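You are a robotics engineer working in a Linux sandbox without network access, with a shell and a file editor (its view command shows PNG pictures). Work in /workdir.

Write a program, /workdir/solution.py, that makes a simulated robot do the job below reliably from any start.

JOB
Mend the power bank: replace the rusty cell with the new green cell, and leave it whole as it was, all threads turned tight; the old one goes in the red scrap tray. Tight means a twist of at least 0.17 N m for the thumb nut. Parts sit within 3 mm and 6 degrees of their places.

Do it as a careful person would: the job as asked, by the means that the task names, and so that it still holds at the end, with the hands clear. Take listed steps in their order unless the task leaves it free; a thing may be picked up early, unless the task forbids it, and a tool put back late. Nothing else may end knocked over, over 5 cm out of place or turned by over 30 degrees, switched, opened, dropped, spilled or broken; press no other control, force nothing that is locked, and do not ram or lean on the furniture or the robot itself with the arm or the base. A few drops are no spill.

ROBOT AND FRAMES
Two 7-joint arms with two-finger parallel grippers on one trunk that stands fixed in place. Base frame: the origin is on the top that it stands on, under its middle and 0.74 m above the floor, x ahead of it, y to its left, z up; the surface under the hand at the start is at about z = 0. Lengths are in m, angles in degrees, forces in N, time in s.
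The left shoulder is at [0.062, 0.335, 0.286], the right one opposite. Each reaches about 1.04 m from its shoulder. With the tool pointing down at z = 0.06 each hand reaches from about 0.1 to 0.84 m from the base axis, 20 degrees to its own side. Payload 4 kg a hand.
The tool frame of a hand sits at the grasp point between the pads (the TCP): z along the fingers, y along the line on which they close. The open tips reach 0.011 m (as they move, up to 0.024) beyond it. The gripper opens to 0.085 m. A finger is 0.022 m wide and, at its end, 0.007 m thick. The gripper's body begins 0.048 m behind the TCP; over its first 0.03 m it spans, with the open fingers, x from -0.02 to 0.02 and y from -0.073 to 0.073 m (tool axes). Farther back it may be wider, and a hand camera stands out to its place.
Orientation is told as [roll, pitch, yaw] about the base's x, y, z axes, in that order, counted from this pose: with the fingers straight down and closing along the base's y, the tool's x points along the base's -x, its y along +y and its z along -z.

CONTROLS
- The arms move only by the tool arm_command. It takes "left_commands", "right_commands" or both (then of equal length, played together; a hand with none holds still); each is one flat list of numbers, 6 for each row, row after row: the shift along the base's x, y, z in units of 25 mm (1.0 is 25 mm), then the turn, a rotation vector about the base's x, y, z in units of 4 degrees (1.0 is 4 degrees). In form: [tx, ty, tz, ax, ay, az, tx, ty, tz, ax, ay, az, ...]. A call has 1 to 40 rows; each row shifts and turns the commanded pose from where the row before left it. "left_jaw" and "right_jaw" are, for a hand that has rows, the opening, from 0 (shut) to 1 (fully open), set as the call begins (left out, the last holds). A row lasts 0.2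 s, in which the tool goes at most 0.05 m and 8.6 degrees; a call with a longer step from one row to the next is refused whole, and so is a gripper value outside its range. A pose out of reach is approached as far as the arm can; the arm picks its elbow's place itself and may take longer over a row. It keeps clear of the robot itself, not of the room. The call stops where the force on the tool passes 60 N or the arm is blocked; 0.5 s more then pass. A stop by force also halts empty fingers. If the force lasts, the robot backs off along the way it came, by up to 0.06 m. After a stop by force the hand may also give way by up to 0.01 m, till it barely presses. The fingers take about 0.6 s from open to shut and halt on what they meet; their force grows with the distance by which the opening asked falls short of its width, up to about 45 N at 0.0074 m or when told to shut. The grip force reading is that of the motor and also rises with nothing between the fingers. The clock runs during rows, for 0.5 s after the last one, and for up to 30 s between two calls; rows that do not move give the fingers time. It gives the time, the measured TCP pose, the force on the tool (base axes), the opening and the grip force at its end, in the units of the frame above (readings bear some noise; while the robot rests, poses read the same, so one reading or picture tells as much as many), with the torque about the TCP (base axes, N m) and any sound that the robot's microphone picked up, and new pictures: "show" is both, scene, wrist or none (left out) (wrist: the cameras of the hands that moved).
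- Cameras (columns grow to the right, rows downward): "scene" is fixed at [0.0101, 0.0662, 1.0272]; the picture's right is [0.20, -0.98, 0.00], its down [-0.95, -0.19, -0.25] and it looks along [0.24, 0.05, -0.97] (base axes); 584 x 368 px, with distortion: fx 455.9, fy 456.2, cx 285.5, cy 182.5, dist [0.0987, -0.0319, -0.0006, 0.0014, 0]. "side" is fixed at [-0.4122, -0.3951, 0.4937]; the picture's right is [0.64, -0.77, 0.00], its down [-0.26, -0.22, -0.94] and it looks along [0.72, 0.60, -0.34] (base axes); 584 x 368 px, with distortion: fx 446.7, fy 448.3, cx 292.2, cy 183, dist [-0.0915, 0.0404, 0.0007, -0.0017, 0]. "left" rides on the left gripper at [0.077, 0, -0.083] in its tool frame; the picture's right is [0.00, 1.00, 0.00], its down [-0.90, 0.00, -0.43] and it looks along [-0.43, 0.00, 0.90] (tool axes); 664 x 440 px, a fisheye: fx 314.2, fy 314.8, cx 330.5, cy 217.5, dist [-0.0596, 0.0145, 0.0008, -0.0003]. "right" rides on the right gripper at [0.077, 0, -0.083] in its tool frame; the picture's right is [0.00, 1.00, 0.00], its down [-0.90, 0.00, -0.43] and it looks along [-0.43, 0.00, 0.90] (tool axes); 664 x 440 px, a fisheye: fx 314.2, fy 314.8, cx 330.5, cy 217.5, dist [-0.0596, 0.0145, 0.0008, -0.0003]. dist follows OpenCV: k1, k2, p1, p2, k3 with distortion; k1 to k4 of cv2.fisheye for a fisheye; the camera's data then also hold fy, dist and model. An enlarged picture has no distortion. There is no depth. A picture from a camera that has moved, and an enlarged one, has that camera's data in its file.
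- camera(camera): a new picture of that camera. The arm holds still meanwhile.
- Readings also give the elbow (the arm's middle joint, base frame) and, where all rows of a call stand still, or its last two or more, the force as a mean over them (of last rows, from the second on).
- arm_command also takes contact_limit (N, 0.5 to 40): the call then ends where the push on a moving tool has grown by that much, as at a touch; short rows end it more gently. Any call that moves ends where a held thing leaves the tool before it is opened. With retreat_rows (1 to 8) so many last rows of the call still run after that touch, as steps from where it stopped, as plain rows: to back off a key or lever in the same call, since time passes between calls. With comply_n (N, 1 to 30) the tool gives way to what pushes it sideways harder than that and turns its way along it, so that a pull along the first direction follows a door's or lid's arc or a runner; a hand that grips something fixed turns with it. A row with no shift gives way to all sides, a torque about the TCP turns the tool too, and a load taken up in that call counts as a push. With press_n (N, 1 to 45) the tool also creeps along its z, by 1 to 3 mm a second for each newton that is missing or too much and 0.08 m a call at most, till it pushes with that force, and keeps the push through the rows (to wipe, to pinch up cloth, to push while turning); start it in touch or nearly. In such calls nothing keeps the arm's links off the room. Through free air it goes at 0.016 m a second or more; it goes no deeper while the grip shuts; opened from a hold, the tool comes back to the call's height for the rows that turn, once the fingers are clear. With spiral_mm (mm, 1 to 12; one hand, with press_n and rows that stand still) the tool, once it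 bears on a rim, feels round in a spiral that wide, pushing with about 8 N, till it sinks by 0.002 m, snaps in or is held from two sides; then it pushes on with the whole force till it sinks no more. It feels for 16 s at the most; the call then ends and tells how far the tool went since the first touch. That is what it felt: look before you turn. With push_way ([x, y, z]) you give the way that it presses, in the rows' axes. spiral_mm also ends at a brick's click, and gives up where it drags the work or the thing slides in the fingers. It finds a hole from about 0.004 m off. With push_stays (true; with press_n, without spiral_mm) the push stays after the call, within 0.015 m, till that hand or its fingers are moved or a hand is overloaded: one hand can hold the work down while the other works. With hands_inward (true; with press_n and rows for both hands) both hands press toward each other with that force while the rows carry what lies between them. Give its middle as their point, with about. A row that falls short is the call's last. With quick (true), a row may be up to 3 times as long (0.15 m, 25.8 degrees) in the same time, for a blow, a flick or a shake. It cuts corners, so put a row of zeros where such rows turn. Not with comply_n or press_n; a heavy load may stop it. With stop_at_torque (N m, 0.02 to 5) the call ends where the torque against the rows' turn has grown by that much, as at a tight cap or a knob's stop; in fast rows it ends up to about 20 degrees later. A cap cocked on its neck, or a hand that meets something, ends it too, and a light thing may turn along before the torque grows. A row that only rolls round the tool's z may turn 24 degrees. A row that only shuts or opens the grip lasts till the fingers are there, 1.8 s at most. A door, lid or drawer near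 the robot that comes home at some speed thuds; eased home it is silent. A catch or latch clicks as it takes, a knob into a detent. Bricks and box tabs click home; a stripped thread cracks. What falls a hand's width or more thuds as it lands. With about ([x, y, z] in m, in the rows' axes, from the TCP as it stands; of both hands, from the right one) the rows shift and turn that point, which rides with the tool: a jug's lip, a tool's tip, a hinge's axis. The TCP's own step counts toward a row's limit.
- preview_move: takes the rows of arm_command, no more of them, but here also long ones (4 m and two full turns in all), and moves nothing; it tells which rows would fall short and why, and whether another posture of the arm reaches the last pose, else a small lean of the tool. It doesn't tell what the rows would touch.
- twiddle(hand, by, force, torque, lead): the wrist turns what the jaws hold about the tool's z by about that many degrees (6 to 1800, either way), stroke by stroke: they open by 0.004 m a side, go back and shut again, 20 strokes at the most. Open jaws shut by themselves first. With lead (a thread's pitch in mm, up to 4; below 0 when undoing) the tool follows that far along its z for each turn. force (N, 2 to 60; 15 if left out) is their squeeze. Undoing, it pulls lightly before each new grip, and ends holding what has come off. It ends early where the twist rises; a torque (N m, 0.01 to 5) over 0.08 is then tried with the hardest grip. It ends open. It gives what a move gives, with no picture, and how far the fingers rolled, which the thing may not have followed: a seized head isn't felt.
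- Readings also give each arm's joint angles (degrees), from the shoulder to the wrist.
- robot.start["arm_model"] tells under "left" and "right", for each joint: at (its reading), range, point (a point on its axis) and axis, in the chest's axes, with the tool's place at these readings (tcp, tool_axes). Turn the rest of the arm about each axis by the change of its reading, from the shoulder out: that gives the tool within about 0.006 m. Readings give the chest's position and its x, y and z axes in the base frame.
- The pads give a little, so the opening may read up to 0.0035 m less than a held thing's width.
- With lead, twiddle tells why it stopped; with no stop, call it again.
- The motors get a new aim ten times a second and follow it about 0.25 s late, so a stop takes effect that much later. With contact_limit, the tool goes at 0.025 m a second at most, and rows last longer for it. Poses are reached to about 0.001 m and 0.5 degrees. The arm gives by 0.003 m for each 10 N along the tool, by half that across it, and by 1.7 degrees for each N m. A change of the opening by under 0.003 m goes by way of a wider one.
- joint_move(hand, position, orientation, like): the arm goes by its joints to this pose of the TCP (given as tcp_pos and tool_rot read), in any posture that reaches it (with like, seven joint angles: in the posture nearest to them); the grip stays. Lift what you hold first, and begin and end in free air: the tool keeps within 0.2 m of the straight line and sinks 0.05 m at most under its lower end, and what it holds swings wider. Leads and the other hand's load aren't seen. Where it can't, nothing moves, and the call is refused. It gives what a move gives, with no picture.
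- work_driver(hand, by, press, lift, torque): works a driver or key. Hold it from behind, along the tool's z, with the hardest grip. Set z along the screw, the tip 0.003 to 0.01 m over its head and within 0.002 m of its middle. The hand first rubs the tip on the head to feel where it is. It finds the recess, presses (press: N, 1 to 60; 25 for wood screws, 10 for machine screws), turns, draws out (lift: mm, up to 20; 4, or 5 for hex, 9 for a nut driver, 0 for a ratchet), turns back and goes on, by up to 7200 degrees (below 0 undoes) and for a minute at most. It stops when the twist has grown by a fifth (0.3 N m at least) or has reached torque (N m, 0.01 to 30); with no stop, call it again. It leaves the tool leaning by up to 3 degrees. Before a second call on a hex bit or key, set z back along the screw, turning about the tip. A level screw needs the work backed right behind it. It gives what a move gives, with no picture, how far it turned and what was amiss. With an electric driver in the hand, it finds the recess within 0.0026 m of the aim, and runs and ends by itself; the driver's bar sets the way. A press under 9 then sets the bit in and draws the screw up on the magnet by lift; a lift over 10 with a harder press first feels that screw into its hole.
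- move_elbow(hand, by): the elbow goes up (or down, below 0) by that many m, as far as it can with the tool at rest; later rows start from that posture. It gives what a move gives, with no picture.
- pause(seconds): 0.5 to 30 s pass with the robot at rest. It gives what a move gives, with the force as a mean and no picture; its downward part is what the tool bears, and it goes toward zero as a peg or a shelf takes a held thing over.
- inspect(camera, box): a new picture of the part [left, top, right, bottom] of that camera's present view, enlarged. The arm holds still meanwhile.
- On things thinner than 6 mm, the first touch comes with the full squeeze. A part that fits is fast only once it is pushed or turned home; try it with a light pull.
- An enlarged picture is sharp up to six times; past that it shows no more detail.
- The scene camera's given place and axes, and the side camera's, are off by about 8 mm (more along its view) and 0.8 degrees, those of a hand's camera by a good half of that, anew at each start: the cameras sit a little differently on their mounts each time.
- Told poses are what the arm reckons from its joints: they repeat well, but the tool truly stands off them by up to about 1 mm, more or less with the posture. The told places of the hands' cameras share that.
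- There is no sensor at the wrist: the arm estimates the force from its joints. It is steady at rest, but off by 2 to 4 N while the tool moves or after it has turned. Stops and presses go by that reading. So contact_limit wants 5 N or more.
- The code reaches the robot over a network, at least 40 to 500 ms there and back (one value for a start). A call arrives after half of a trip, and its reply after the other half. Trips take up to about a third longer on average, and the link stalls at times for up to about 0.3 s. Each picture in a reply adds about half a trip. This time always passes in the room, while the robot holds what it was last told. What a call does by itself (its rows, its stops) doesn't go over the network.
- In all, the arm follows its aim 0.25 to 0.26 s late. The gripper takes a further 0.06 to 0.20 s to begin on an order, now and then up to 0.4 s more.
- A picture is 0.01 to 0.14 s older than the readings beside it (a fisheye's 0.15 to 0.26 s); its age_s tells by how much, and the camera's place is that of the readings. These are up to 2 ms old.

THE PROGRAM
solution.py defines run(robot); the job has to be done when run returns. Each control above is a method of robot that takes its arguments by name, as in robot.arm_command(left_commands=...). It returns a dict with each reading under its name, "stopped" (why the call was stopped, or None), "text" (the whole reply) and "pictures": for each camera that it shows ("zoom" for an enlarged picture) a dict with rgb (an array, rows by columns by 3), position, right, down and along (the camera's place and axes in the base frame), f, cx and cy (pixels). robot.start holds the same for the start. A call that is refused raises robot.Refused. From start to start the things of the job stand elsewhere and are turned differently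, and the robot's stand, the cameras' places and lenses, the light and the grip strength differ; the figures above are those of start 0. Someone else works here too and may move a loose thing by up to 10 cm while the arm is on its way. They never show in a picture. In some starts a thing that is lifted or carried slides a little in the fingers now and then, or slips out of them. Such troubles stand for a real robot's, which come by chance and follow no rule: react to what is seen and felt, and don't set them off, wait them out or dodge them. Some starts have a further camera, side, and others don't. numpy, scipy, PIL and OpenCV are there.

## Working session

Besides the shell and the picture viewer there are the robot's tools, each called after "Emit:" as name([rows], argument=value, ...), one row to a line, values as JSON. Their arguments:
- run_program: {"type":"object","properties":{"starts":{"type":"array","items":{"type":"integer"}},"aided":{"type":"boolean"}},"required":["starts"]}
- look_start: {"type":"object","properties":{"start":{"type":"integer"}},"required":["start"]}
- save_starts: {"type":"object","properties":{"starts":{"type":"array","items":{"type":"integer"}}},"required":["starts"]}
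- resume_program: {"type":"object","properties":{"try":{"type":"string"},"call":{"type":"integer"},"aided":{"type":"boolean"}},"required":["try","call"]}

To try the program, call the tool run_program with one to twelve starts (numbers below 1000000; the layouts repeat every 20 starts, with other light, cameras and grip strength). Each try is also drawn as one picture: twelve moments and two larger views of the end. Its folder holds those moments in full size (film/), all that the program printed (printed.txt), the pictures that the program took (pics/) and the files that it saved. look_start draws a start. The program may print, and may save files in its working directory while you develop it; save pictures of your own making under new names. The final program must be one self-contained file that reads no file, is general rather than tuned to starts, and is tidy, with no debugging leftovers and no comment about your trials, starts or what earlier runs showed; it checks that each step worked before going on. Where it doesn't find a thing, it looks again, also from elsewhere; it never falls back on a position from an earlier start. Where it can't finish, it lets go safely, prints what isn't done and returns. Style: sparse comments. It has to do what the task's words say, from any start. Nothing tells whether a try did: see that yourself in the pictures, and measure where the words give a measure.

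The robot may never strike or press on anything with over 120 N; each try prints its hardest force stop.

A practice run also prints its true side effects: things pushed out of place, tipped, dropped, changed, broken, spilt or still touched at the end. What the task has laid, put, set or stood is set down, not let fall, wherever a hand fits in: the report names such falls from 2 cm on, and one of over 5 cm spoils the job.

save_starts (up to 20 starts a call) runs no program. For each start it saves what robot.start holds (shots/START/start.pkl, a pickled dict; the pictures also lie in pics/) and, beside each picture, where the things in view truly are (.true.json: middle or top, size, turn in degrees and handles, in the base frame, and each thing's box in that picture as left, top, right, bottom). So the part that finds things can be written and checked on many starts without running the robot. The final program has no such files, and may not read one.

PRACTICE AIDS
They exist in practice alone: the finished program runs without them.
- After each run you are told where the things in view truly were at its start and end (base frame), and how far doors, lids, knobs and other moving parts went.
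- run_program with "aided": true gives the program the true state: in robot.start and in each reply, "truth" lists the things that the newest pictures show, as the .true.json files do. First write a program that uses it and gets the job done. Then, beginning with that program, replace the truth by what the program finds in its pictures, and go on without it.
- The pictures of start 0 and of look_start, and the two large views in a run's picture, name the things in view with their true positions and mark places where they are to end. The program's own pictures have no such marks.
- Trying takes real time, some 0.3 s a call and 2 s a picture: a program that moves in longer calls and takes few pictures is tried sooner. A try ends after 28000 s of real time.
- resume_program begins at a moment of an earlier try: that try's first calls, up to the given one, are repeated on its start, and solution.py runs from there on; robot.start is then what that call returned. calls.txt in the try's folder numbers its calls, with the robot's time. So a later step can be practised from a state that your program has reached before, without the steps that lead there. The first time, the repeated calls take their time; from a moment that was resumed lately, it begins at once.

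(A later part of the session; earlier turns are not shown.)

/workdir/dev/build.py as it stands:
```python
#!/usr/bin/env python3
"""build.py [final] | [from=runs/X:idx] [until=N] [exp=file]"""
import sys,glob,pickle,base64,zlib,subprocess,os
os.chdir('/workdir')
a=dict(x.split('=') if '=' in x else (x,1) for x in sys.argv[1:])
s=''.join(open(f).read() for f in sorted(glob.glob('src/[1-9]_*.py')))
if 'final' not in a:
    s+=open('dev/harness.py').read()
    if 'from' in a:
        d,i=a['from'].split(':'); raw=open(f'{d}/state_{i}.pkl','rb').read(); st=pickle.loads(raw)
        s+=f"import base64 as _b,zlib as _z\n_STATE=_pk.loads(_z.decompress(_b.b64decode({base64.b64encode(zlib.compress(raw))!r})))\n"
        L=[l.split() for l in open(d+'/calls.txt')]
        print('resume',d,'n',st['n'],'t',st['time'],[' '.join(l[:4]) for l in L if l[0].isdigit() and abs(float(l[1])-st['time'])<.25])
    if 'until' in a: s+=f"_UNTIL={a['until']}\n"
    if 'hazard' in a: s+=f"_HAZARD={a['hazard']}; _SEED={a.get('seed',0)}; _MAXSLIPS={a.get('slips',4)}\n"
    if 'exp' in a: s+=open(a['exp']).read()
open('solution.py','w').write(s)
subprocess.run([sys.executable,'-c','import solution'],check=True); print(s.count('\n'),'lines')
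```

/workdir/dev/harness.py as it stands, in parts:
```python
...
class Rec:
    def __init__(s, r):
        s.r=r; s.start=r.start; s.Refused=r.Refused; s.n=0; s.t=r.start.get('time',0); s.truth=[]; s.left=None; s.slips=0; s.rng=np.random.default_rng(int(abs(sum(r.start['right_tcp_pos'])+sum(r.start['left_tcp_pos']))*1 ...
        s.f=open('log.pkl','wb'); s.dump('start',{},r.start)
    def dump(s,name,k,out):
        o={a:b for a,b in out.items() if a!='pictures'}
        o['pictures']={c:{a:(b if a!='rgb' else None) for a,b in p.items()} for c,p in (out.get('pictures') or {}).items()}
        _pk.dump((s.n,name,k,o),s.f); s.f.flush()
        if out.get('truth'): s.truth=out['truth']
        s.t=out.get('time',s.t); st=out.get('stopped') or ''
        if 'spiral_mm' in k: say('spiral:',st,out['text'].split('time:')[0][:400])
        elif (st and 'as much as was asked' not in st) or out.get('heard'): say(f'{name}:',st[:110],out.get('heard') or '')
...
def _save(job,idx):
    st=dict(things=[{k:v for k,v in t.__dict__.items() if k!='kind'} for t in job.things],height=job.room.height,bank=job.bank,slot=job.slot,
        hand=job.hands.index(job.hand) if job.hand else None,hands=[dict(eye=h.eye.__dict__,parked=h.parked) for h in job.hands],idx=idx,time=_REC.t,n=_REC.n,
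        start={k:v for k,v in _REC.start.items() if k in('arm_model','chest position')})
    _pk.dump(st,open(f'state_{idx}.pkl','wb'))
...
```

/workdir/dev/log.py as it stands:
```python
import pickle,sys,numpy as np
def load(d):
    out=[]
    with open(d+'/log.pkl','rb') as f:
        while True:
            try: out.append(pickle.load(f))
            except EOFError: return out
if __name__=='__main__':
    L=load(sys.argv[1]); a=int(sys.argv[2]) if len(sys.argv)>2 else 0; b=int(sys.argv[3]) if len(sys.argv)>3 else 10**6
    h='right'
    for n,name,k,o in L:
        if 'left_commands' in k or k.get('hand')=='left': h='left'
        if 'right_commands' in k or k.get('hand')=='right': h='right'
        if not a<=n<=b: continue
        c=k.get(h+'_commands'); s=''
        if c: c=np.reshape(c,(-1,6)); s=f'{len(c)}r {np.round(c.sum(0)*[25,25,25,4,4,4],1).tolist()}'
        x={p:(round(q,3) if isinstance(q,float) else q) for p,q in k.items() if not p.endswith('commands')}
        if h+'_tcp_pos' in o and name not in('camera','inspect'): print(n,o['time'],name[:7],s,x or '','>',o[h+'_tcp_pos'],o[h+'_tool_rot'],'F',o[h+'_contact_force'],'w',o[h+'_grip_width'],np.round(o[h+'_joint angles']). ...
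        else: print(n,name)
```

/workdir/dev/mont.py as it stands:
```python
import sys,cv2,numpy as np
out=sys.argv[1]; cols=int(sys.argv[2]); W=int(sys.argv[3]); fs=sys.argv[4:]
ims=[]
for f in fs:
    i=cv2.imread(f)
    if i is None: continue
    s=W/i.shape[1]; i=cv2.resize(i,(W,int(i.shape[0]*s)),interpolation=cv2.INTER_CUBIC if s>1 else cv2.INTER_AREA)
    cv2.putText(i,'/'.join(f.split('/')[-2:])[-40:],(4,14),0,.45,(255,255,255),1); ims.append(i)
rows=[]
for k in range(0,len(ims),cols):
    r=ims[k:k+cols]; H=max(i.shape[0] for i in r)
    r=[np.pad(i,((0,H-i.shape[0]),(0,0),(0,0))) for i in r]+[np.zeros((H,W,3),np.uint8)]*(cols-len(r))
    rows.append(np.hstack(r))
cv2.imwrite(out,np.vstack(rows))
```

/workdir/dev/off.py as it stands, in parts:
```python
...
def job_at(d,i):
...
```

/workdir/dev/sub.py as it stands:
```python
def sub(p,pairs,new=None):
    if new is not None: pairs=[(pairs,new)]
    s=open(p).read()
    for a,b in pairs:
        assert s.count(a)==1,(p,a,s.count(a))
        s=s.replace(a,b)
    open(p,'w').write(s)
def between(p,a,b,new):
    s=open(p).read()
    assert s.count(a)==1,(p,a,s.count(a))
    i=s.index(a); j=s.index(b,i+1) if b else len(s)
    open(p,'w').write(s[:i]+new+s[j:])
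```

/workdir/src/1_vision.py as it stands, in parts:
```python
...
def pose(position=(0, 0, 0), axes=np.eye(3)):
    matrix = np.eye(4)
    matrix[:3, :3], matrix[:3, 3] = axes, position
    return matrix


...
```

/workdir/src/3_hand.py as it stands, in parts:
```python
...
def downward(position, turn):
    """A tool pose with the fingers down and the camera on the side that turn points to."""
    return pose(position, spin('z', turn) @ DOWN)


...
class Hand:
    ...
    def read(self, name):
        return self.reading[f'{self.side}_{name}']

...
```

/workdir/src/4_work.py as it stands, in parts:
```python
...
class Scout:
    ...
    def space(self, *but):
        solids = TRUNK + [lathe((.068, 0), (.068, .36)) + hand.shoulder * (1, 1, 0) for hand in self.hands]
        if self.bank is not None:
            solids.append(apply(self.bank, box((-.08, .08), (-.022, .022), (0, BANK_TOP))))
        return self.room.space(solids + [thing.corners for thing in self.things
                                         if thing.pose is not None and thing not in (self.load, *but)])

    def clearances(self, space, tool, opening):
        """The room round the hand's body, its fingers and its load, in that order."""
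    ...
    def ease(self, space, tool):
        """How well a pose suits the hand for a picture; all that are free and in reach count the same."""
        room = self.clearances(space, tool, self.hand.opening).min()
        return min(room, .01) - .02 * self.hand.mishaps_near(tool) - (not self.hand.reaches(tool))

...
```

View /tmp/m.png

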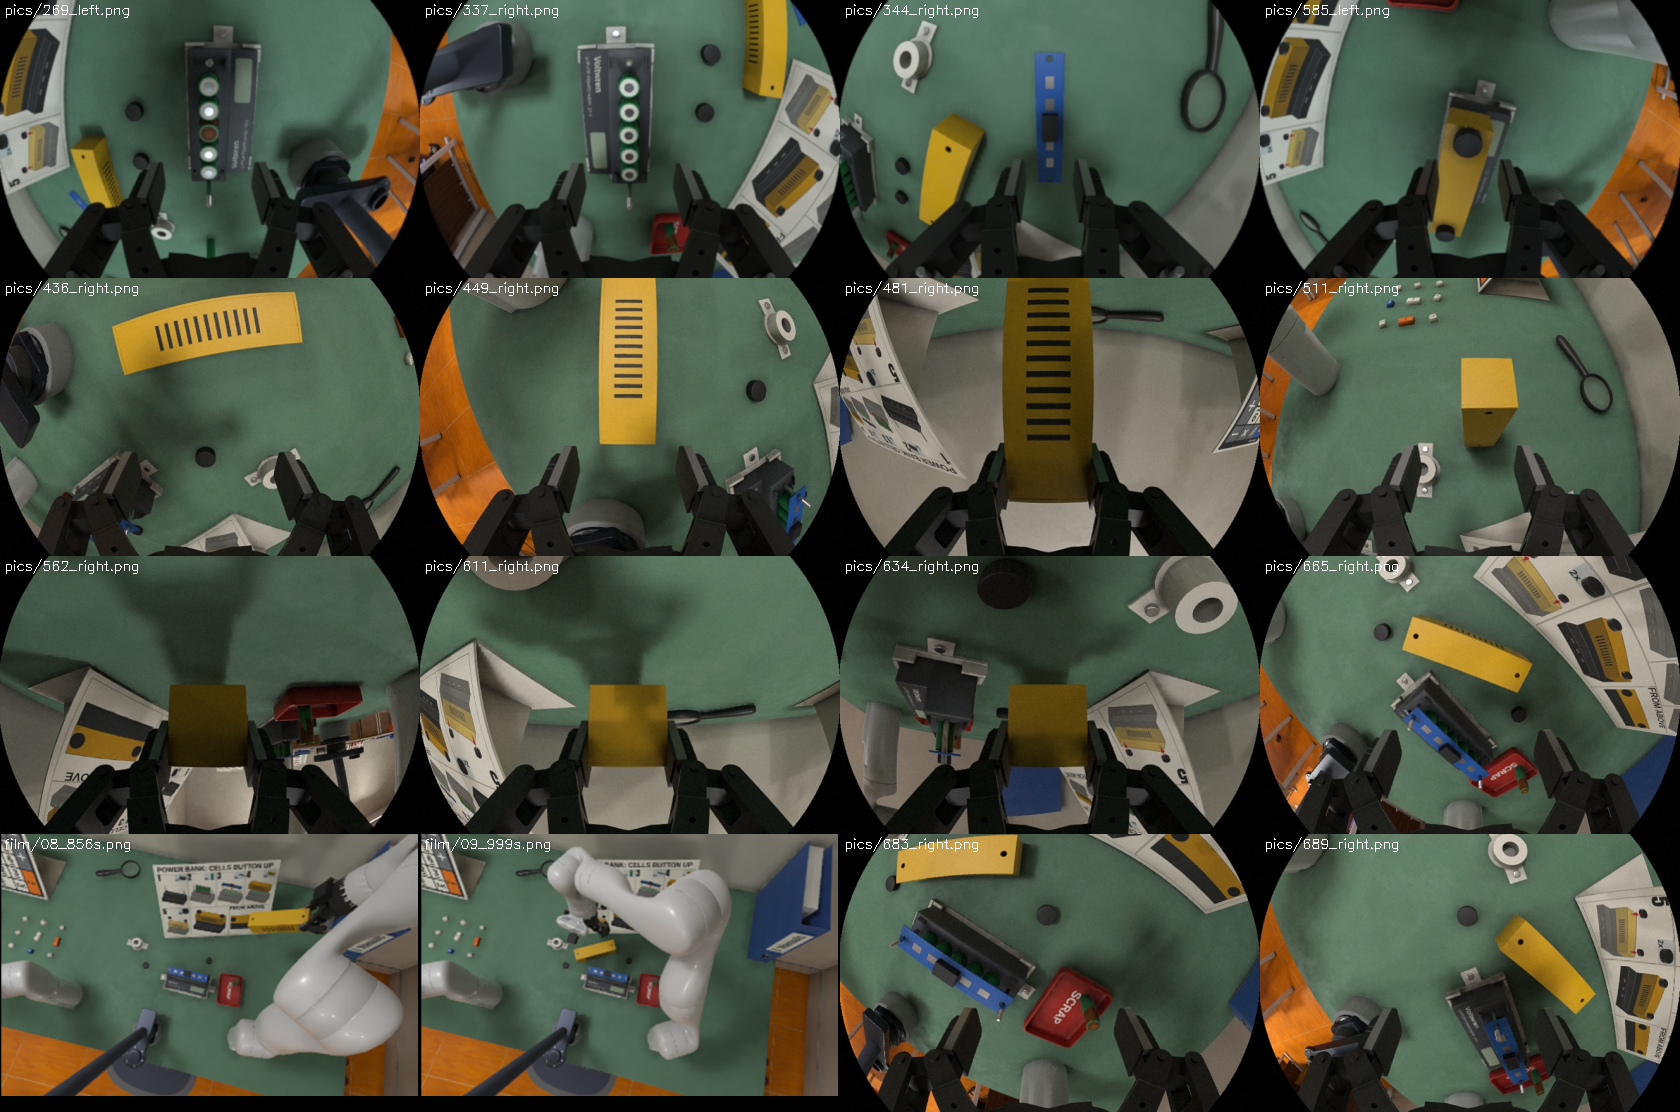

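```bash
cd /workdir && cp solution.py dev/final_036.py && cp -r src dev/src_036 && python3 - <<'E'
import sys,json; sys.path.insert(0,'dev')
from sub import sub
keys=[json.load(open(f'runs/036_start{s}/pics/000_right.json'))['position'] for s in (202,203,209)]
print(keys)
sub('dev/harness.py',"""        s.f=open('log.pkl','wb'); s.dump('start',{},r.start)
""","""        s.f=open('log.pkl','wb'); s.dump('start',{},r.start)
        p=((r.start.get('pictures') or {}).get('right') or {}).get('position')
        if p is not None and any(norm(np.subtract(p,k))<3e-4 for k in %r): s.slips=99
"""%keys)
E
python3 dev/build.py hazard=30 slips=3 seed=5
```

```text
[[0.4218, -0.218, 0.38], [0.2873, -0.092, 0.4416], [0.3289, -0.4788, 0.3639]]
1729 lines
```

Emit:
run_program(starts=[209,203,202,132,133,134,138,142,130,131], aided=true)

```text
start 209: the program ran to its end; ended at 965 s after 497 calls; force stops 0; side effects: none; picture: runs/037_start209/film.png
truly, at the start (base frame, m): green cell middle [0.3, 0.011, 0.033], turned 159.0 degrees; yellow hood middle [0.228, -0.09, 0.075], turned -90.0 degrees; thumb nut middle [0.228, -0.022, 0.105], turned -90.0 degrees; thumb nut middle [0.228, -0.158, 0.105], turned -90.0 degrees; scrap top [0.223, -0.255, 0.004], turned -175.0 degrees; ring binder middle [0.588, -0.64, 0.159], turned -90.0 degrees; leaflet middle [0.523, -0.123, 0.133], turned -73.0 degrees; red scrap tray middle [0.223, -0.255, 0.012], turned -175.0 degrees; power bank middle [0.212, -0.09, 0.056], turned -90.0 degrees
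truly, at the end (base frame, m): green cell middle [0.228, -0.09, 0.049], turned -156.0 degrees; blue contact board middle [0.228, -0.091, 0.087], turned -90.0 degrees; yellow hood middle [0.228, -0.091, 0.075], turned -90.0 degrees; thumb nut middle [0.228, -0.022, 0.105], turned 137.0 degrees; thumb nut middle [0.228, -0.158, 0.105], turned 147.0 degrees; rusty cell middle [0.255, -0.269, 0.037], turned -144.0 degrees; scrap top [0.223, -0.255, 0.004], turned -175.0 degrees; power bank middle [0.212, -0.09, 0.056], turned -90.0 degrees; red scrap tray middle [0.223, -0.255, 0.012], turned -175.0 degrees; leaflet middle [0.523, -0.123, 0.133], turned -73.0 degrees
Trying to put back the contact board: the fingers missed the contact board

start 203: the program ran to its end; ended at 1058 s after 466 calls; force stops 0; side effects: none; picture: runs/037_start203/film.png
truly, at the start (base frame, m): green cell middle [0.353, 0.054, 0.033], turned -60.0 degrees; yellow hood middle [0.228, 0.06, 0.075], turned -90.0 degrees; thumb nut middle [0.228, 0.128, 0.105], turned -90.0 degrees; thumb nut middle [0.228, -0.008, 0.105], turned -90.0 degrees; scrap top [0.318, -0.19, 0.004], turned -90.0 degrees; leaflet middle [0.587, 0.03, 0.133], turned -93.0 degrees; power bank middle [0.212, 0.06, 0.056], turned -90.0 degrees; red scrap tray middle [0.318, -0.19, 0.012], turned -90.0 degrees; magnifying glass middle [0.618, 0.48, 0.009], turned -65.0 degrees
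truly, at the end (base frame, m): green cell middle [0.228, 0.06, 0.049], turned -29.0 degrees; blue contact board middle [0.228, 0.06, 0.087], turned -89.0 degrees; yellow hood middle [0.228, 0.061, 0.075], turned -90.0 degrees; thumb nut middle [0.227, 0.128, 0.105], turned -62.0 degrees; thumb nut middle [0.228, -0.008, 0.105], turned 120.0 degrees; rusty cell middle [0.319, -0.189, 0.037], turned -120.0 degrees; scrap top [0.318, -0.19, 0.004], turned -90.0 degrees; power bank middle [0.212, 0.06, 0.056], turned -90.0 degrees; red scrap tray middle [0.318, -0.19, 0.012], turned -90.0 degrees; leaflet middle [0.587, 0.03, 0.133], turned -93.0 degrees

start 202: the program ran to its end; ended at 1134 s after 607 calls; force stops 0; side effects: none; picture: runs/037_start202/film.png
truly, at the start (base frame, m): green cell middle [0.337, 0.097, 0.033], turned 116.0 degrees; yellow hood middle [0.228, 0.01, 0.075], turned -90.0 degrees; thumb nut middle [0.228, 0.078, 0.105], turned -90.0 degrees; thumb nut middle [0.228, -0.058, 0.105], turned -90.0 degrees; scrap top [0.318, -0.24, 0.004], turned -90.0 degrees; leaflet middle [0.566, -0.098, 0.133], turned -102.0 degrees; red scrap tray middle [0.318, -0.24, 0.012], turned -90.0 degrees; ring binder middle [0.588, -0.54, 0.159], turned -90.0 degrees; power bank middle [0.212, 0.01, 0.056], turned -90.0 degrees; magnifying glass middle [0.618, 0.43, 0.009], turned -65.0 degrees
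truly, at the end (base frame, m): green cell middle [0.228, 0.01, 0.049], turned -54.0 degrees; blue contact board middle [0.228, 0.01, 0.087], turned -90.0 degrees; yellow hood middle [0.228, 0.009, 0.075], turned -89.0 degrees; thumb nut middle [0.227, 0.078, 0.105], turned -54.0 degrees; thumb nut middle [0.228, -0.058, 0.105], turned 118.0 degrees; rusty cell middle [0.332, -0.24, 0.037], turned -120.0 degrees; scrap top [0.318, -0.24, 0.004], turned -90.0 degrees; power bank middle [0.212, 0.01, 0.056], turned -90.0 degrees; red scrap tray middle [0.318, -0.24, 0.012], turned -90.0 degrees; leaflet middle [0.566, -0.098, 0.133], turned -102.0 degrees
Trying to put in the new cell: the load slipped out of the fingers

start 132: the program ran to its end; ended at 1852 s after 1061 calls; force stops 0; side effects: none; picture: runs/037_start132/film.png
truly, at the start (base frame, m): green cell middle [0.35, 0.151, 0.033], turned -163.0 degrees; yellow hood middle [0.204, 0.093, 0.075], turned -135.0 degrees; thumb nut middle [0.252, 0.141, 0.105], turned -135.0 degrees; thumb nut middle [0.156, 0.045, 0.105], turned -135.0 degrees; scrap top [0.091, -0.147, 0.004], turned -135.0 degrees; leaflet middle [0.427, -0.016, 0.133], turned -132.0 degrees; power bank middle [0.192, 0.105, 0.056], turned -135.0 degrees; white key middle [0.564, 0.509, 0.007], turned -122.0 degrees; orange key middle [0.605, 0.466, 0.007], turned -130.0 degrees; white key middle [0.649, 0.424, 0.007], turned -118.0 degrees; red scrap tray middle [0.091, -0.147, 0.012], turned -135.0 degrees
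truly, at the end (base frame, m): green cell middle [0.203, 0.094, 0.049], turned -180.0 degrees; blue contact board middle [0.203, 0.094, 0.087], turned -135.0 degrees; yellow hood middle [0.204, 0.094, 0.075], turned -135.0 degrees; thumb nut middle [0.252, 0.142, 0.105], turned -132.0 degrees; thumb nut middle [0.156, 0.045, 0.105], turned 50.0 degrees; rusty cell middle [0.112, -0.128, 0.037], turned -135.0 degrees; scrap top [0.09, -0.147, 0.004], turned -135.0 degrees; power bank middle [0.192, 0.105, 0.056], turned -135.0 degrees; leaflet middle [0.427, -0.016, 0.133], turned -132.0 degrees; red scrap tray middle [0.09, -0.147, 0.012], turned -135.0 degrees
Trying to lift off the hood: the load slipped out of the fingers
Trying to put in the new cell: the load slipped out of the fingers
Trying to tighten the first nut: the first thumb nut does not go onto its stud
Trying to tighten the first nut: the load slipped out of the fingers
Trying to tighten the first nut: the right arm fell short
Trying to tighten the first nut: the right arm fell short
Trying to tighten the first nut: the right arm fell short

start 133: the program ran to its end; ended at 1567 s after 783 calls; force stops 0; side effects: none; picture: runs/037_start133/film.png
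truly, at the start (base frame, m): green cell middle [0.345, 0.134, 0.033], turned 20.0 degrees; yellow hood middle [0.228, 0.06, 0.075], turned -90.0 degrees; thumb nut middle [0.228, 0.128, 0.105], turned -90.0 degrees; thumb nut middle [0.228, -0.008, 0.105], turned -90.0 degrees; scrap top [0.318, -0.19, 0.004], turned -90.0 degrees; leaflet middle [0.54, 0.001, 0.133], turned -95.0 degrees; red scrap tray middle [0.318, -0.19, 0.012], turned -90.0 degrees; power bank middle [0.212, 0.06, 0.056], turned -90.0 degrees; ring binder middle [0.588, -0.49, 0.159], turned -90.0 degrees
truly, at the end (base frame, m): green cell middle [0.228, 0.06, 0.049], turned 50.0 degrees; yellow hood middle [0.228, 0.059, 0.075], turned -90.0 degrees; thumb nut middle [0.228, 0.128, 0.105], turned -142.0 degrees; thumb nut middle [0.228, -0.008, 0.105], turned -70.0 degrees; rusty cell middle [0.319, -0.192, 0.037], turned -120.0 degrees; scrap top [0.318, -0.19, 0.004], turned -90.0 degrees; power bank middle [0.212, 0.06, 0.056], turned -90.0 degrees; red scrap tray middle [0.318, -0.19, 0.012], turned -90.0 degrees; leaflet middle [0.54, 0.001, 0.133], turned -95.0 degrees
Trying to take off the second nut: the load slipped out of the fingers
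Trying to put the rusty cell in the tray: the load slipped out of the fingers
Trying to put back the hood: the load slipped out of the fingers
Trying to put back the hood: the load slipped out of the fingers
Trying to put back the hood: the load slipped out of the fingers
Trying to put back the hood: the load slipped out of the fingers

start 134: the program ran to its end; ended at 1849 s after 853 calls; force stops 0; side effects: none; picture: runs/037_start134/film.png
truly, at the start (base frame, m): green cell middle [0.172, 0.2, 0.033], turned -50.0 degrees; yellow hood middle [0.178, -0.09, 0.075], turned -90.0 degrees; thumb nut middle [0.178, -0.022, 0.105], turned -90.0 degrees; thumb nut middle [0.178, -0.158, 0.105], turned -90.0 degrees; scrap top [0.268, -0.34, 0.004], turned -90.0 degrees; ring binder middle [0.538, -0.64, 0.159], turned -90.0 degrees; leaflet middle [0.487, -0.213, 0.133], turned -103.0 degrees; red scrap tray middle [0.268, -0.34, 0.012], turned -90.0 degrees
truly, at the end (base frame, m): green cell middle [0.177, -0.09, 0.049], turned 116.0 degrees; yellow hood middle [0.178, -0.091, 0.075], turned -90.0 degrees; thumb nut middle [0.177, -0.022, 0.105], turned 100.0 degrees; thumb nut middle [0.178, -0.158, 0.105], turned -44.0 degrees; rusty cell middle [0.252, -0.314, 0.037], turned -91.0 degrees; scrap top [0.268, -0.34, 0.004], turned -90.0 degrees; power bank middle [0.162, -0.09, 0.056], turned -90.0 degrees; red scrap tray middle [0.268, -0.34, 0.012], turned -90.0 degrees; leaflet middle [0.487, -0.213, 0.133], turned -103.0 degrees
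Trying to take off the first nut: the load slipped out of the fingers
Trying to lift off the hood: the load slipped out of the fingers
Trying to put in the new cell: the load slipped out of the fingers
Trying to put in the new cell: the load slipped out of the fingers
Trying to put in the new cell: the load slipped out of the fingers
Trying to tighten the second nut: the load slipped out of the fingers

start 138: the program ran to its end; ended at 2355 s after 1492 calls; force stops 0; side effects: none; picture: runs/037_start138/film.png
truly, at the start (base frame, m): green cell middle [0.268, 0.32, 0.033], turned -52.0 degrees; yellow hood middle [0.228, -0.04, 0.075], turned -90.0 degrees; thumb nut middle [0.228, 0.028, 0.105], turned -90.0 degrees; thumb nut middle [0.228, -0.108, 0.105], turned -90.0 degrees; scrap top [0.318, -0.29, 0.004], turned -90.0 degrees; leaflet middle [0.521, -0.123, 0.133], turned -88.0 degrees; red scrap tray middle [0.318, -0.29, 0.012], turned -90.0 degrees; ring binder middle [0.588, -0.59, 0.159], turned -90.0 degrees; power bank middle [0.212, -0.04, 0.056], turned -90.0 degrees
truly, at the end (base frame, m): green cell middle [0.228, -0.039, 0.049], turned 105.0 degrees; blue contact board middle [0.228, -0.04, 0.087], turned -90.0 degrees; yellow hood middle [0.227, -0.041, 0.075], turned -90.0 degrees; thumb nut middle [0.227, 0.028, 0.105], turned -40.0 degrees; thumb nut middle [0.228, -0.108, 0.105], turned 116.0 degrees; rusty cell middle [0.336, -0.29, 0.037], turned -120.0 degrees; scrap top [0.318, -0.29, 0.004], turned -90.0 degrees; power bank middle [0.212, -0.04, 0.056], turned -90.0 degrees; red scrap tray middle [0.318, -0.29, 0.012], turned -90.0 degrees; leaflet middle [0.521, -0.123, 0.133], turned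 -88.0 degrees
Trying to lift off the hood: the load slipped out of the fingers
Trying to put in the new cell: the load slipped out of the fingers
Trying to put in the new cell: the load slipped out of the fingers
Trying to put in the new cell: the load slipped out of the fingers
Trying to put in the new cell: the load slipped out of the fingers
Trying to put in the new cell: the load slipped out of the fingers
Trying to put in the new cell: the load slipped out of the fingers
Trying to put back the hood: the hood does not go into its place
Trying to put back the hood: the load slipped out of the fingers

start 142: the program ran to its end; ended at 1177 s after 558 calls; force stops 0; side effects: none; picture: runs/037_start142/film.png
truly, at the start (base frame, m): green cell middle [0.337, 0.097, 0.033], turned 116.0 degrees; yellow hood middle [0.228, 0.01, 0.075], turned -90.0 degrees; thumb nut middle [0.228, 0.078, 0.105], turned -90.0 degrees; thumb nut middle [0.228, -0.058, 0.105], turned -90.0 degrees; scrap top [0.318, -0.24, 0.004], turned -90.0 degrees; leaflet middle [0.566, -0.098, 0.133], turned -102.0 degrees; red scrap tray middle [0.318, -0.24, 0.012], turned -90.0 degrees; power bank middle [0.212, 0.01, 0.056], turned -90.0 degrees; ring binder middle [0.588, -0.54, 0.159], turned -90.0 degrees
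truly, at the end (base frame, m): green cell middle [0.228, 0.01, 0.049], turned 149.0 degrees; blue contact board middle [0.228, 0.01, 0.087], turned -90.0 degrees; yellow hood middle [0.228, 0.01, 0.075], turned -90.0 degrees; thumb nut middle [0.228, 0.078, 0.105], turned -54.0 degrees; thumb nut middle [0.228, -0.058, 0.105], turned 120.0 degrees; rusty cell middle [0.335, -0.24, 0.037], turned -120.0 degrees; scrap top [0.318, -0.24, 0.004], turned -90.0 degrees; power bank middle [0.212, 0.01, 0.056], turned -90.0 degrees; red scrap tray middle [0.318, -0.24, 0.012], turned -90.0 degrees; leaflet middle [0.566, -0.098, 0.133], turned -102.0 degrees
Trying to take off the first nut: the load slipped out of the fingers
Trying to lift off the contact board: the load slipped out of the fingers
Trying to put the rusty cell in the tray: the rusty cell does not come away: the held thing left the tool

start 130: the program ran to its end; ended at 1013 s after 510 calls; force stops 0; side effects: none; picture: runs/037_start130/film.png
truly, at the start (base frame, m): green cell middle [0.113, 0.147, 0.033], turned 3.0 degrees; yellow hood middle [0.228, 0.06, 0.075], turned -90.0 degrees; thumb nut middle [0.228, 0.128, 0.105], turned -90.0 degrees; thumb nut middle [0.228, -0.008, 0.105], turned -90.0 degrees; scrap top [0.318, -0.19, 0.004], turned -90.0 degrees; leaflet middle [0.527, 0.136, 0.133], turned -89.0 degrees; red scrap tray middle [0.318, -0.19, 0.012], turned -90.0 degrees; magnifying glass middle [0.618, 0.48, 0.009], turned -65.0 degrees; power bank middle [0.212, 0.06, 0.056], turned -90.0 degrees
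truly, at the end (base frame, m): green cell middle [0.228, 0.06, 0.049], turned 33.0 degrees; blue contact board middle [0.228, 0.06, 0.087], turned -89.0 degrees; yellow hood middle [0.228, 0.06, 0.075], turned -90.0 degrees; thumb nut middle [0.228, 0.128, 0.105], turned -40.0 degrees; thumb nut middle [0.228, -0.008, 0.105], turned 136.0 degrees; rusty cell middle [0.32, -0.19, 0.037], turned -120.0 degrees; scrap top [0.318, -0.19, 0.004], turned -90.0 degrees; power bank middle [0.212, 0.06, 0.056], turned -90.0 degrees; red scrap tray middle [0.318, -0.19, 0.012], turned -90.0 degrees; leaflet middle [0.527, 0.136, 0.133], turned -89.0 degrees
Trying to lift off the contact board: the load slipped out of the fingers
Trying to put back the contact board: the load slipped out of the fingers

start 131: the program ran to its end; ended at 1302 s after 524 calls; force stops 0; side effects: none; picture: runs/037_start131/film.png
truly, at the start (base frame, m): green cell middle [0.197, 0.141, 0.033], turned 24.0 degrees; yellow hood middle [0.228, -0.04, 0.075], turned -90.0 degrees; thumb nut middle [0.228, 0.028, 0.105], turned -90.0 degrees; thumb nut middle [0.228, -0.108, 0.105], turned -90.0 degrees; scrap top [0.318, -0.29, 0.004], turned -90.0 degrees; leaflet middle [0.534, -0.154, 0.133], turned -76.0 degrees; red scrap tray middle [0.318, -0.29, 0.012], turned -90.0 degrees; ring binder middle [0.588, -0.59, 0.159], turned -90.0 degrees; power bank middle [0.212, -0.04, 0.056], turned -90.0 degrees; magnifying glass middle [0.618, 0.38, 0.009], turned -65.0 degrees
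truly, at the end (base frame, m): green cell middle [0.228, -0.039, 0.049], turned 40.0 degrees; yellow hood middle [0.228, -0.04, 0.075], turned -90.0 degrees; thumb nut middle [0.227, 0.028, 0.105], turned -22.0 degrees; thumb nut middle [0.228, -0.108, 0.105], turned 109.0 degrees; rusty cell middle [0.334, -0.292, 0.037], turned -150.0 degrees; scrap top [0.318, -0.29, 0.004], turned -90.0 degrees; power bank middle [0.212, -0.04, 0.056], turned -90.0 degrees; red scrap tray middle [0.318, -0.29, 0.012], turned -90.0 degrees; leaflet middle [0.553, -0.149, 0.133], turned -80.0 degrees
Trying to tighten the first nut: the load slipped out of the fingers
Trying to tighten the first nut: the load slipped out of the fingers
Trying to tighten the second nut: the load slipped out of the fingers
```

```bash
cd /workdir && cat dev/moved.py && python3 dev/moved.py runs/037_start131 runs/037_start132 runs/037_start138 2>&1 | cut -c1-200 | head -40; grep -n "== 10" runs/037_start131/out.txt | head -1
```

```text
import sys; sys.path.insert(0,'/workdir/dev')
from log import load
import numpy as np
for d in sys.argv[1:]:
    last={}
    for n,name,k,o in load(d):
        for t in o.get('truth') or []:
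            if 'centre' in t and not any(w in t['name'] for w in('cell','nut','hood','board','bank','key')):
                c=np.array(t['centre']); p=last.get(t['name'])
                if p and np.linalg.norm(c-p[1])>.0015: print(d,t['name'],'between',p[0],n,p[1],c)
                last[t['name']]=(n,c)
runs/037_start131 leaflet between 354 355 [ 0.534 -0.154  0.133] [ 0.553 -0.149  0.133]
95:[326 755s] == 10 tighten the first nut
```

```bash
cd /workdir && awk '/== 10/{f=1} f' runs/037_start131/out.txt | grep -v "align" | cut -c1-190 | head -70
```

```text
[326 755s] == 10 tighten the first nut
[327 755s]    grip first thumb nut right turn 30 lean 0
[333 766s]    locate first thumb nut True [ 321.  -149.2    6.8] 30.1 tilt 0.0 [0.96 1.  ] err [-0.  -0.2 -0.2] yaw 0.0 Ttilt 0
[335 772s]      touch False [ 0.3 -0.2 -0.1] z 26.2 F [-0.8, 0.8, -0.8]
[337 776s]      touch False [ 0.5  0.  -0.4] z 55.5 F [0.1, 0.7, -2.0]
[341 783s]    hold first thumb nut [-0.4 -0.2 19. ] d [-0.1 -0.2 -0.4  0.  -0.1  0. ] [0.98] w 0.0244 err [ 0.3 -0.5  0.8] yaw 0.0 Ttilt 0
[343 788s] arm_command:  thud
[343 788s] ** SLIP first thumb nut at [258.4  24.8 163.7]
Trying to tighten the first nut: the load slipped out of the fingers
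[344 790s] !! TROUBLE; recover
[352 812s]    spots [0. 0. 1.] 0 [0.09 0.29 0.31]
[357 823s]    contrast 0.06
[357 823s]    spots [ 0.  0. -1.] -0.34 [0.68]
[357 823s]    search first thumb nut [439.4  88.    6.7] 174 tilt 0 err [ 0.4  0.  -0.3] yaw 0.0 Ttilt 0
[357 823s] == 10 tighten the first nut
[358 823s]    grip first thumb nut right turn 105 lean 0
[366 840s]    locate first thumb nut True [439.1  87.6   7.1] 105.1 tilt 0.0 [1. 1.] err [ 0.1 -0.4  0.1] yaw 0.0 Ttilt 0
[367 844s]      touch False [-0.4  0.2 -0.4] z 53.2 F [-0.1, -1.1, 0.4]
[370 850s]      touch False [ 0.1 -0.1 -0.6] z 26.0 F [1.5, -1.9, 1.6]
[372 855s]      touch False [ 0.3 -0.4  0.3] z 55.5 F [0.4, 3.0, -2.7]
[375 862s] ** SLIP first thumb nut at [228.7  27.6 169.1]
Trying to tighten the first nut: the load slipped out of the fingers
[376 864s] !! TROUBLE; recover
[384 886s]    spots [0. 0. 1.] 0 [0.81 0.59 0.31]
[387 892s]    contrast 0.05
[387 892s]    spots [ 0.  0. -1.] -0.35 [0.68]
[387 892s]    search first thumb nut [228.6  27.  108.6] 174 tilt 0 err [ 0.6 -0.  -1.4] yaw 0.0 Ttilt 0
[387 892s] == 10 tighten the first nut
[392 902s]    locate first thumb nut True [228.5  26.9 109.9] 174.1 tilt 0.0 [1. 1.] err [ 0.5 -0.1 -0.1] yaw 0.0 Ttilt 0
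[396 911s]      touch False [-0.1  0.2 -0.8] z 128.6 F [-0.2, 0.6, -0.7]
[436 1064s] twiddle: the twist at the wrist rose to the torque asked for 
[442 1073s]    nut sits [227.9  28.1 105.8] [1. 1.]
[442 1073s] == 11 tighten the second nut
[443 1073s]    grip second thumb nut right turn 60 lean 0
[449 1083s]    locate second thumb nut True [340.8  70.3   6.6] 60.1 tilt 0.0 [0.98 0.91] err [-0.2 -0.7 -0.4] yaw 0.0 Ttilt 0
[451 1089s]      touch False [0.8 0.  0.3] z 26.4 F [1.5, 1.0, 1.5]
[453 1093s]      touch False [ 0.1  0.  -0.1] z 56.3 F [0.0, -0.5, -3.2]
[456 1100s] ** SLIP second thumb nut at [ 228.1 -108.8  169.9]
Trying to tighten the second nut: the load slipped out of the fingers
[457 1102s] !! TROUBLE; recover
[465 1125s]    spots [0. 0. 1.] 0 [0.88 0.45 0.92]
[468 1132s]    contrast 0.04
[468 1132s]    spots [ 0.  0. -1.] -0.36 [0.68]
[468 1132s]    search second thumb nut [ 228.8 -108.2  108.6] 163 tilt 0 err [-0.2 -0.2 -1.4] yaw 0.0 Ttilt 0
[468 1132s] == 11 tighten the second nut
[473 1142s]    locate second thumb nut True [ 228.6 -108.3  109.9] 162.7 tilt 0.0 [1.   0.98] err [-0.4 -0.3 -0.1] yaw 0.0 Ttilt 0
[477 1151s]      touch False [ 0.3  0.4 -0.1] z 129.3 F [-1.0, 1.0, 0.5]
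[517 1289s] twiddle: the twist at the wrist rose to the torque asked for 
[523 1299s]    nut sits [ 228.4 -108.   106.1] [0.96 0.98]
[524 1302s] end; real 2449
```

```bash
cd /workdir && python3 dev/log.py runs/037_start131 344 370 | cut -c1-230; ls runs/037_start131/pics | grep png | awk -F_ '$1>335 && $1<400' | tr '\n' ' '
```

```text
344 789.9 arm_com 2r [0, 0, 0, 0, 0, 0] {'right_jaw': 0.0} > [0.2584, 0.0247, 0.1636] [-0.3, -0.1, -5.6] F [-2.4, 3.6, 2.2] w 0.0 [44, 25, -22, 106, 12, 52, 102] 
345 791.7 arm_com 2r [0.0, 0.0, 0.0, 0.0, 0.0, 0.0] {'right_jaw': 0.424} > [0.2584, 0.0247, 0.1636] [-0.3, -0.1, -5.6] F [-2.2, 3.4, 2.2] w 0.036 [44, 25, -22, 106, 12, 52, 102] 
346 793.4 arm_com 2r [0.0, 0.0, 0.0, 0.0, 0.0, 0.0] {'right_jaw': 1.0} > [0.2584, 0.0247, 0.1636] [-0.3, -0.1, -5.6] F [-2.1, 3.0, 2.0] w 0.0852 [44, 25, -22, 106, 12, 52, 102] 
347 800.9 arm_com 32r [-1.8, 19.1, 36.4, -0.0, -0.1, -232.1]  > [0.2555, 0.0431, 0.1995] [0.2, 0.2, 122.2] F [0.1, 0.9, -0.4] w 0.0852 [87, 24, 34, 101, -15, 60, -105] 
348 camera
349 806.4 arm_com 17r [-5.1, -33.6, 0.5, 0.2, 0.2, 118.3]  > [0.2505, 0.0102, 0.1995] [0.0, 0.3, -119.5] F [0.6, 1.7, 0.4] w 0.0852 [66, 18, 7, 107, -3, 56, 3] 
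350 camera
351 811.8 arm_com 17r [26.1, 22.3, 0.5, -0.2, -0.1, 118.2]  > [0.2768, 0.032, 0.1992] [-0.1, -0.4, -1.2] F [-2.2, 3.6, 1.0] w 0.0852 [47, 23, -17, 100, 8, 58, 112] 
352 camera
353 816.5 arm_com 6r [0.0, 0.0, 155.8, 0.0, 0.0, 0.0]  > [0.2763, 0.0324, 0.3551] [-0.1, -0.4, -1.3] F [-2.2, 4.3, 1.4] w 0.0852 [46, 16, -19, 80, 6, 85, 114] 
354 820.6 arm_com 15r [146.7, -19.6, -0.1, 0.3, 0.1, -100.9]  > [0.4234, 0.0126, 0.3548] [-0.2, 0.0, -102.3] F [-1.6, 1.1, -0.3] w 0.0852 [45, 26, 4, 64, -2, 90, 36] 
355 823.4 arm_com 9r [-0.4, 0.2, -261.6, -0.0, -0.2, 0.1]  > [0.4222, 0.0123, 0.0935] [0.1, 0.0, -102.3] F [-0.8, 1.0, 1.2] w 0.0852 [45, 39, 3, 93, -3, 48, 37] 
356 camera
357 inspect
358 preview_move
359 828.0 arm_com 3r [0.0, 0.0, 11.5, 0.0, 0.0, 0.0]  > [0.4231, 0.0126, 0.1048] [0.1, 0.0, -102.3] F [-0.3, 1.5, 0.5] w 0.0852 [45, 38, 3, 92, -2, 50, 37] 
360 829.9 arm_com 2r [0.0, 0.0, 0.0, 0.0, 0.0, 0.0] {'right_jaw': np.float64(0.488)} > [0.423, 0.0125, 0.1046] [0.0, 0.0, -102.3] F [0.4, 1.1, 0.2] w 0.0416 [45, 38, 3, 92, -2, 50, 37] 
361 832.5 arm_com 7r [0.0, 0.0, 180.4, 0.0, 0.0, 0.0]  > [0.4224, 0.012, 0.2855] [0.1, 0.0, -102.3] F [-1.6, 1.3, 0.0] w 0.0416 [46, 27, 4, 75, -2, 78, 36] 
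362 834.7 arm_com 6r [-36.1, 61.7, -0.5, -0.0, 0.1, 27.4]  > [0.3865, 0.0739, 0.2847] [0.1, 0.0, -74.8] F [-0.2, 1.3, 0.6] w 0.0416 [49, 30, -3, 70, 2, 80, 53] 
363 837.2 arm_com 7r [-0.2, -0.2, -179.7, -0.0, 0.1, -0.1]  > [0.3863, 0.0739, 0.105] [0.1, 0.0, -74.8] F [-0.7, 1.9, 0.6] w 0.0416 [49, 40, -3, 88, 2, 52, 52] 
364 camera
365 839.9 arm_com 4r [53.1, 14.1, 0.0, -0.0, 0.1, -0.1]  > [0.4395, 0.0882, 0.1056] [0.1, 0.0, -74.8] F [-2.3, 3.1, 1.0] w 0.0416 [47, 45, -2, 77, 1, 58, 57] 
366 camera
367 844.4 arm_com 8r [-0.4, -0.6, -52.0, -0.0, 0.1, -0.1] {'contact_limit': 9} > [0.4387, 0.0878, 0.0532] [0.1, 0.0, -74.8] F [-0.1, -1.1, 0.4] w 0.0416 [47, 49, -2, 80, 2, 51, 56] 
368 846.0 arm_com 3r [0.4, -0.2, -3.6, -0.0, 0.1, -0.1]  > [0.4394, 0.0876, 0.0499] [-0.4, 0.0, -74.8] F [0.6, -0.3, 0.2] w 0.0416 [46, 50, -2, 79, 2, 51, 56] 
369 847.9 arm_com 4r [-0.2, -0.0, -0.2, 0.1, -0.3, -0.0]  > [0.4391, 0.0876, 0.0499] [0.1, 0.1, -74.8] F [0.1, -0.1, -0.1] w 0.0416 [47, 50, -2, 80, 2, 50, 56] 
370 850.2 arm_com 7r [-0.0, -0.0, -23.3, -0.1, 0.1, -0.1] {'contact_limit': 9} > [0.4392, 0.0875, 0.026] [0.1, 0.1, -74.8] F [1.5, -1.9, 1.6] w 0.0416 [47, 52, -2, 80, 2, 48, 56] 
337_right.png 340_right.png 345_right.png 348_right.png 358_right.png 363_right.png 370_right.png 372_right.png 377_right.png 379_right.png 387_right.png 388_zoom.png 395_right.png 397_right.png 399_right.png 
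```

```bash
cd /workdir && cat dev/off.py; python3 - <<'E'
import sys; sys.path.insert(0,'dev')
from log import load
for n,name,k,o in load('runs/037_start131'):
    if n in (0,354,355):
        for t in o.get('truth') or []:
            if 'leaflet' in t['name']: print(n,t)
E
```

```text
import sys,pickle,glob,numpy as np,cv2
sys.path.insert(0,'/workdir/dev')
from log import load
exec(open('/workdir/dev/vt.py').read())
for _f in sorted(glob.glob('/workdir/src/[45]_*.py')): exec(open(_f).read())
class Fake: pass
def job_at(d,i):
    st=pickle.load(open(f'{d}/state_{i}.pkl','rb')); L=load(d)
    rd=[o for n,name,k,o in L if n<=st['n'] and 'right_tcp_pos' in o][-1]
    r=Fake(); r.start={**st['start'],**rd}; job=Job(r)
    for t,dd in zip(job.things,st['things']): t.__dict__.update(dd)
    job.room.height=st['height']; job.bank=st['bank']; job.slot=st['slot']; job.hand=job.hands[st['hand']]
    for h,dd in zip(job.hands,st['hands']): h.eye.__dict__.update(dd['eye']); h.parked=dd['parked']
    job.use=lambda hand: setattr(job,'hand',hand)
    return job
0 {'name': 'leaflet', 'centre': [0.534, -0.154, 0.133], 'size': [0.42, 0.193, 0.265], 'yaw': -76.0, 'tilt': 0, 'foot_top_z': [0.0, 0.265]}
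354 {'name': 'leaflet', 'centre': [0.534, -0.154, 0.133], 'size': [0.42, 0.193, 0.265], 'yaw': -76.0, 'tilt': 0, 'foot_top_z': [0.0, 0.265]}
355 {'name': 'leaflet', 'centre': [0.553, -0.149, 0.133], 'size': [0.42, 0.193, 0.265], 'yaw': -80.0, 'tilt': 0, 'foot_top_z': [0.0, 0.265]}
```

```bash
cd /workdir && cat > /tmp/t1.py <<'E'
exec(open('/workdir/dev/off.py').read())
np.set_printoptions(precision=3,suppress=True,linewidth=220)
job=job_at('runs/037_start131',10)
h=job.hand
nut=job.nuts[0]; nut.pose=pose((.4394,.088,.0067))
sp=job.space()
for z in (.075,.0935,.115,.135,.155,.175,.2):
    tool=downward((.4222,.0123,z),180-102.3)
    print(z,job.clearances(sp,tool,.085),job.ease(sp,tool))
H=job.room.height
i0=int((.34+.15)/.01); j0=int((-.08+.75)/.01)
print('x rows .34..; y cols -.08..')
print((H[i0:i0+22,j0:j0+22]*100).round().astype(int))
E
python3 /tmp/t1.py; P=runs/037_start131/pics; python3 dev/mont.py /tmp/m.png 3 560 $P/000_scene.png $P/358_right.png $P/363_right.png
```

```text
0.075 [-0.025  0.019 -0.028 -0.019 -0.004  0.015  0.02   0.016  0.06  -0.011 -0.014 -0.018  0.02   0.024  0.033] -0.028470121501075352
0.0935 [-0.025  0.022 -0.024 -0.013  0.002  0.017  0.024  0.022  0.066 -0.011 -0.014 -0.018  0.024  0.028  0.036] -0.025
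0.115 [-0.025  0.03  -0.017 -0.006  0.009  0.025  0.031  0.023  0.073 -0.011 -0.014 -0.018  0.029  0.032  0.037] -0.025
0.135 [-0.025  0.034 -0.011  0.001  0.015  0.036  0.037  0.023  0.077 -0.011 -0.014 -0.018  0.032  0.033  0.042] -0.025
0.155 [-0.025  0.039 -0.004  0.007  0.018  0.05   0.043  0.023  0.078 -0.011 -0.014 -0.018  0.033  0.038  0.05 ] -0.025
0.175 [-0.024  0.044  0.003  0.014  0.025  0.066  0.045  0.023  0.078 -0.011 -0.014 -0.018  0.038  0.046  0.053] -0.024285852114538615
0.2 [-0.02   0.052  0.011  0.021  0.039  0.078  0.045  0.025  0.078 -0.011 -0.014 -0.018  0.046  0.05   0.059] -0.020061832338434227
x rows .34..; y cols -.08..
[[ 0  0  0  0  0  0  0  0  0  0  0  0  0  0  0  0  0  0  0  0  0  0]
 [ 0  0  0  0  0  0  0  0  0  0  0  0  0  0  0  0  0  0  0  0  0  0]
 [ 0  0  0  0  0  0  0  0  0  0  0  0  0  0  0  0  0  0  0  0  0  0]
 [ 0  0  0  0  0  0  0  0  0  0  0  0  0  0  0  0  0  0  0  0  0  0]
 [ 0  0  0  0  0  0  0  0  0  0  0  0  0  0  0  0  0  0  0  0  0  0]
 [ 0  0  0  0  0  0  0  0  0  0  0  0  0  0  0  0  0  0  0  0  0  0]
 [ 0  0  0  0  0  0  0  2  4  4  4  0  0  0  0  0  0  0  0  0  0  0]
 [ 0  0  0  2  4  4  6  6  8  8  6  6  0  0  0  0  0  0  0  0  0  0]
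 [ 4  4  6  6  8  8  8 10 10 14 12 10  0  0  0  0  0  0  0  0  0  0]
 [20  8  8 28 26 24 22 20 18 16 14 12  0  0  0  0  0  0  0  0  0  0]
 [32 34 32 30 28 26 24 22 20 18 16 14  0  0  0  0  0  0  0  0  0  0]
 [34 34 34 32 30 28 26 24 22 20 18 16 14  0  0  0  0  0  0  0  0  0]
 [34 34 34 34 32 30 28 26 24 22 20 18 16  0  0  0  0  0  0  0  0  0]
 [34 34 34 34 34 32 30 28 26 24 22 20 18  0  0  0  0  0  0  0  0  0]
 [34 34 34 34 34 34 34 30 28 26 24 22 20  8  0  0  0  0  0  0  0  0]
 [34 34 34 34 34 34 34 34 34 34 26 24 22  8  0  0  0  0  0  0  0  0]
 [34 34 34 34 34 34 34 34 34 34 34 34 34  8  0  0  0  0  0  0  0  0]
 [34 34 34 34 34 34 34 34 34 34 34 34 34  6  0  0  0  0  0  0  0  0]
 [34 34 34 34 34 34 34 34 34 34 34 34 34  6  6  0  0  0  0  0  0  0]
 [34 34 34 34 34 34 34 34 34 34 34 34 34  6  6  0  0  0  0  0  0  0]
 [34 34 34 34 34 34 34 34 34 34 34 34 34  4  4  0  0  0  0  0  0  0]
 [34 34 34 34 34 34 34 34 34 34 34 34 34  4  4  0  0  0  0  0  0  0]]
```

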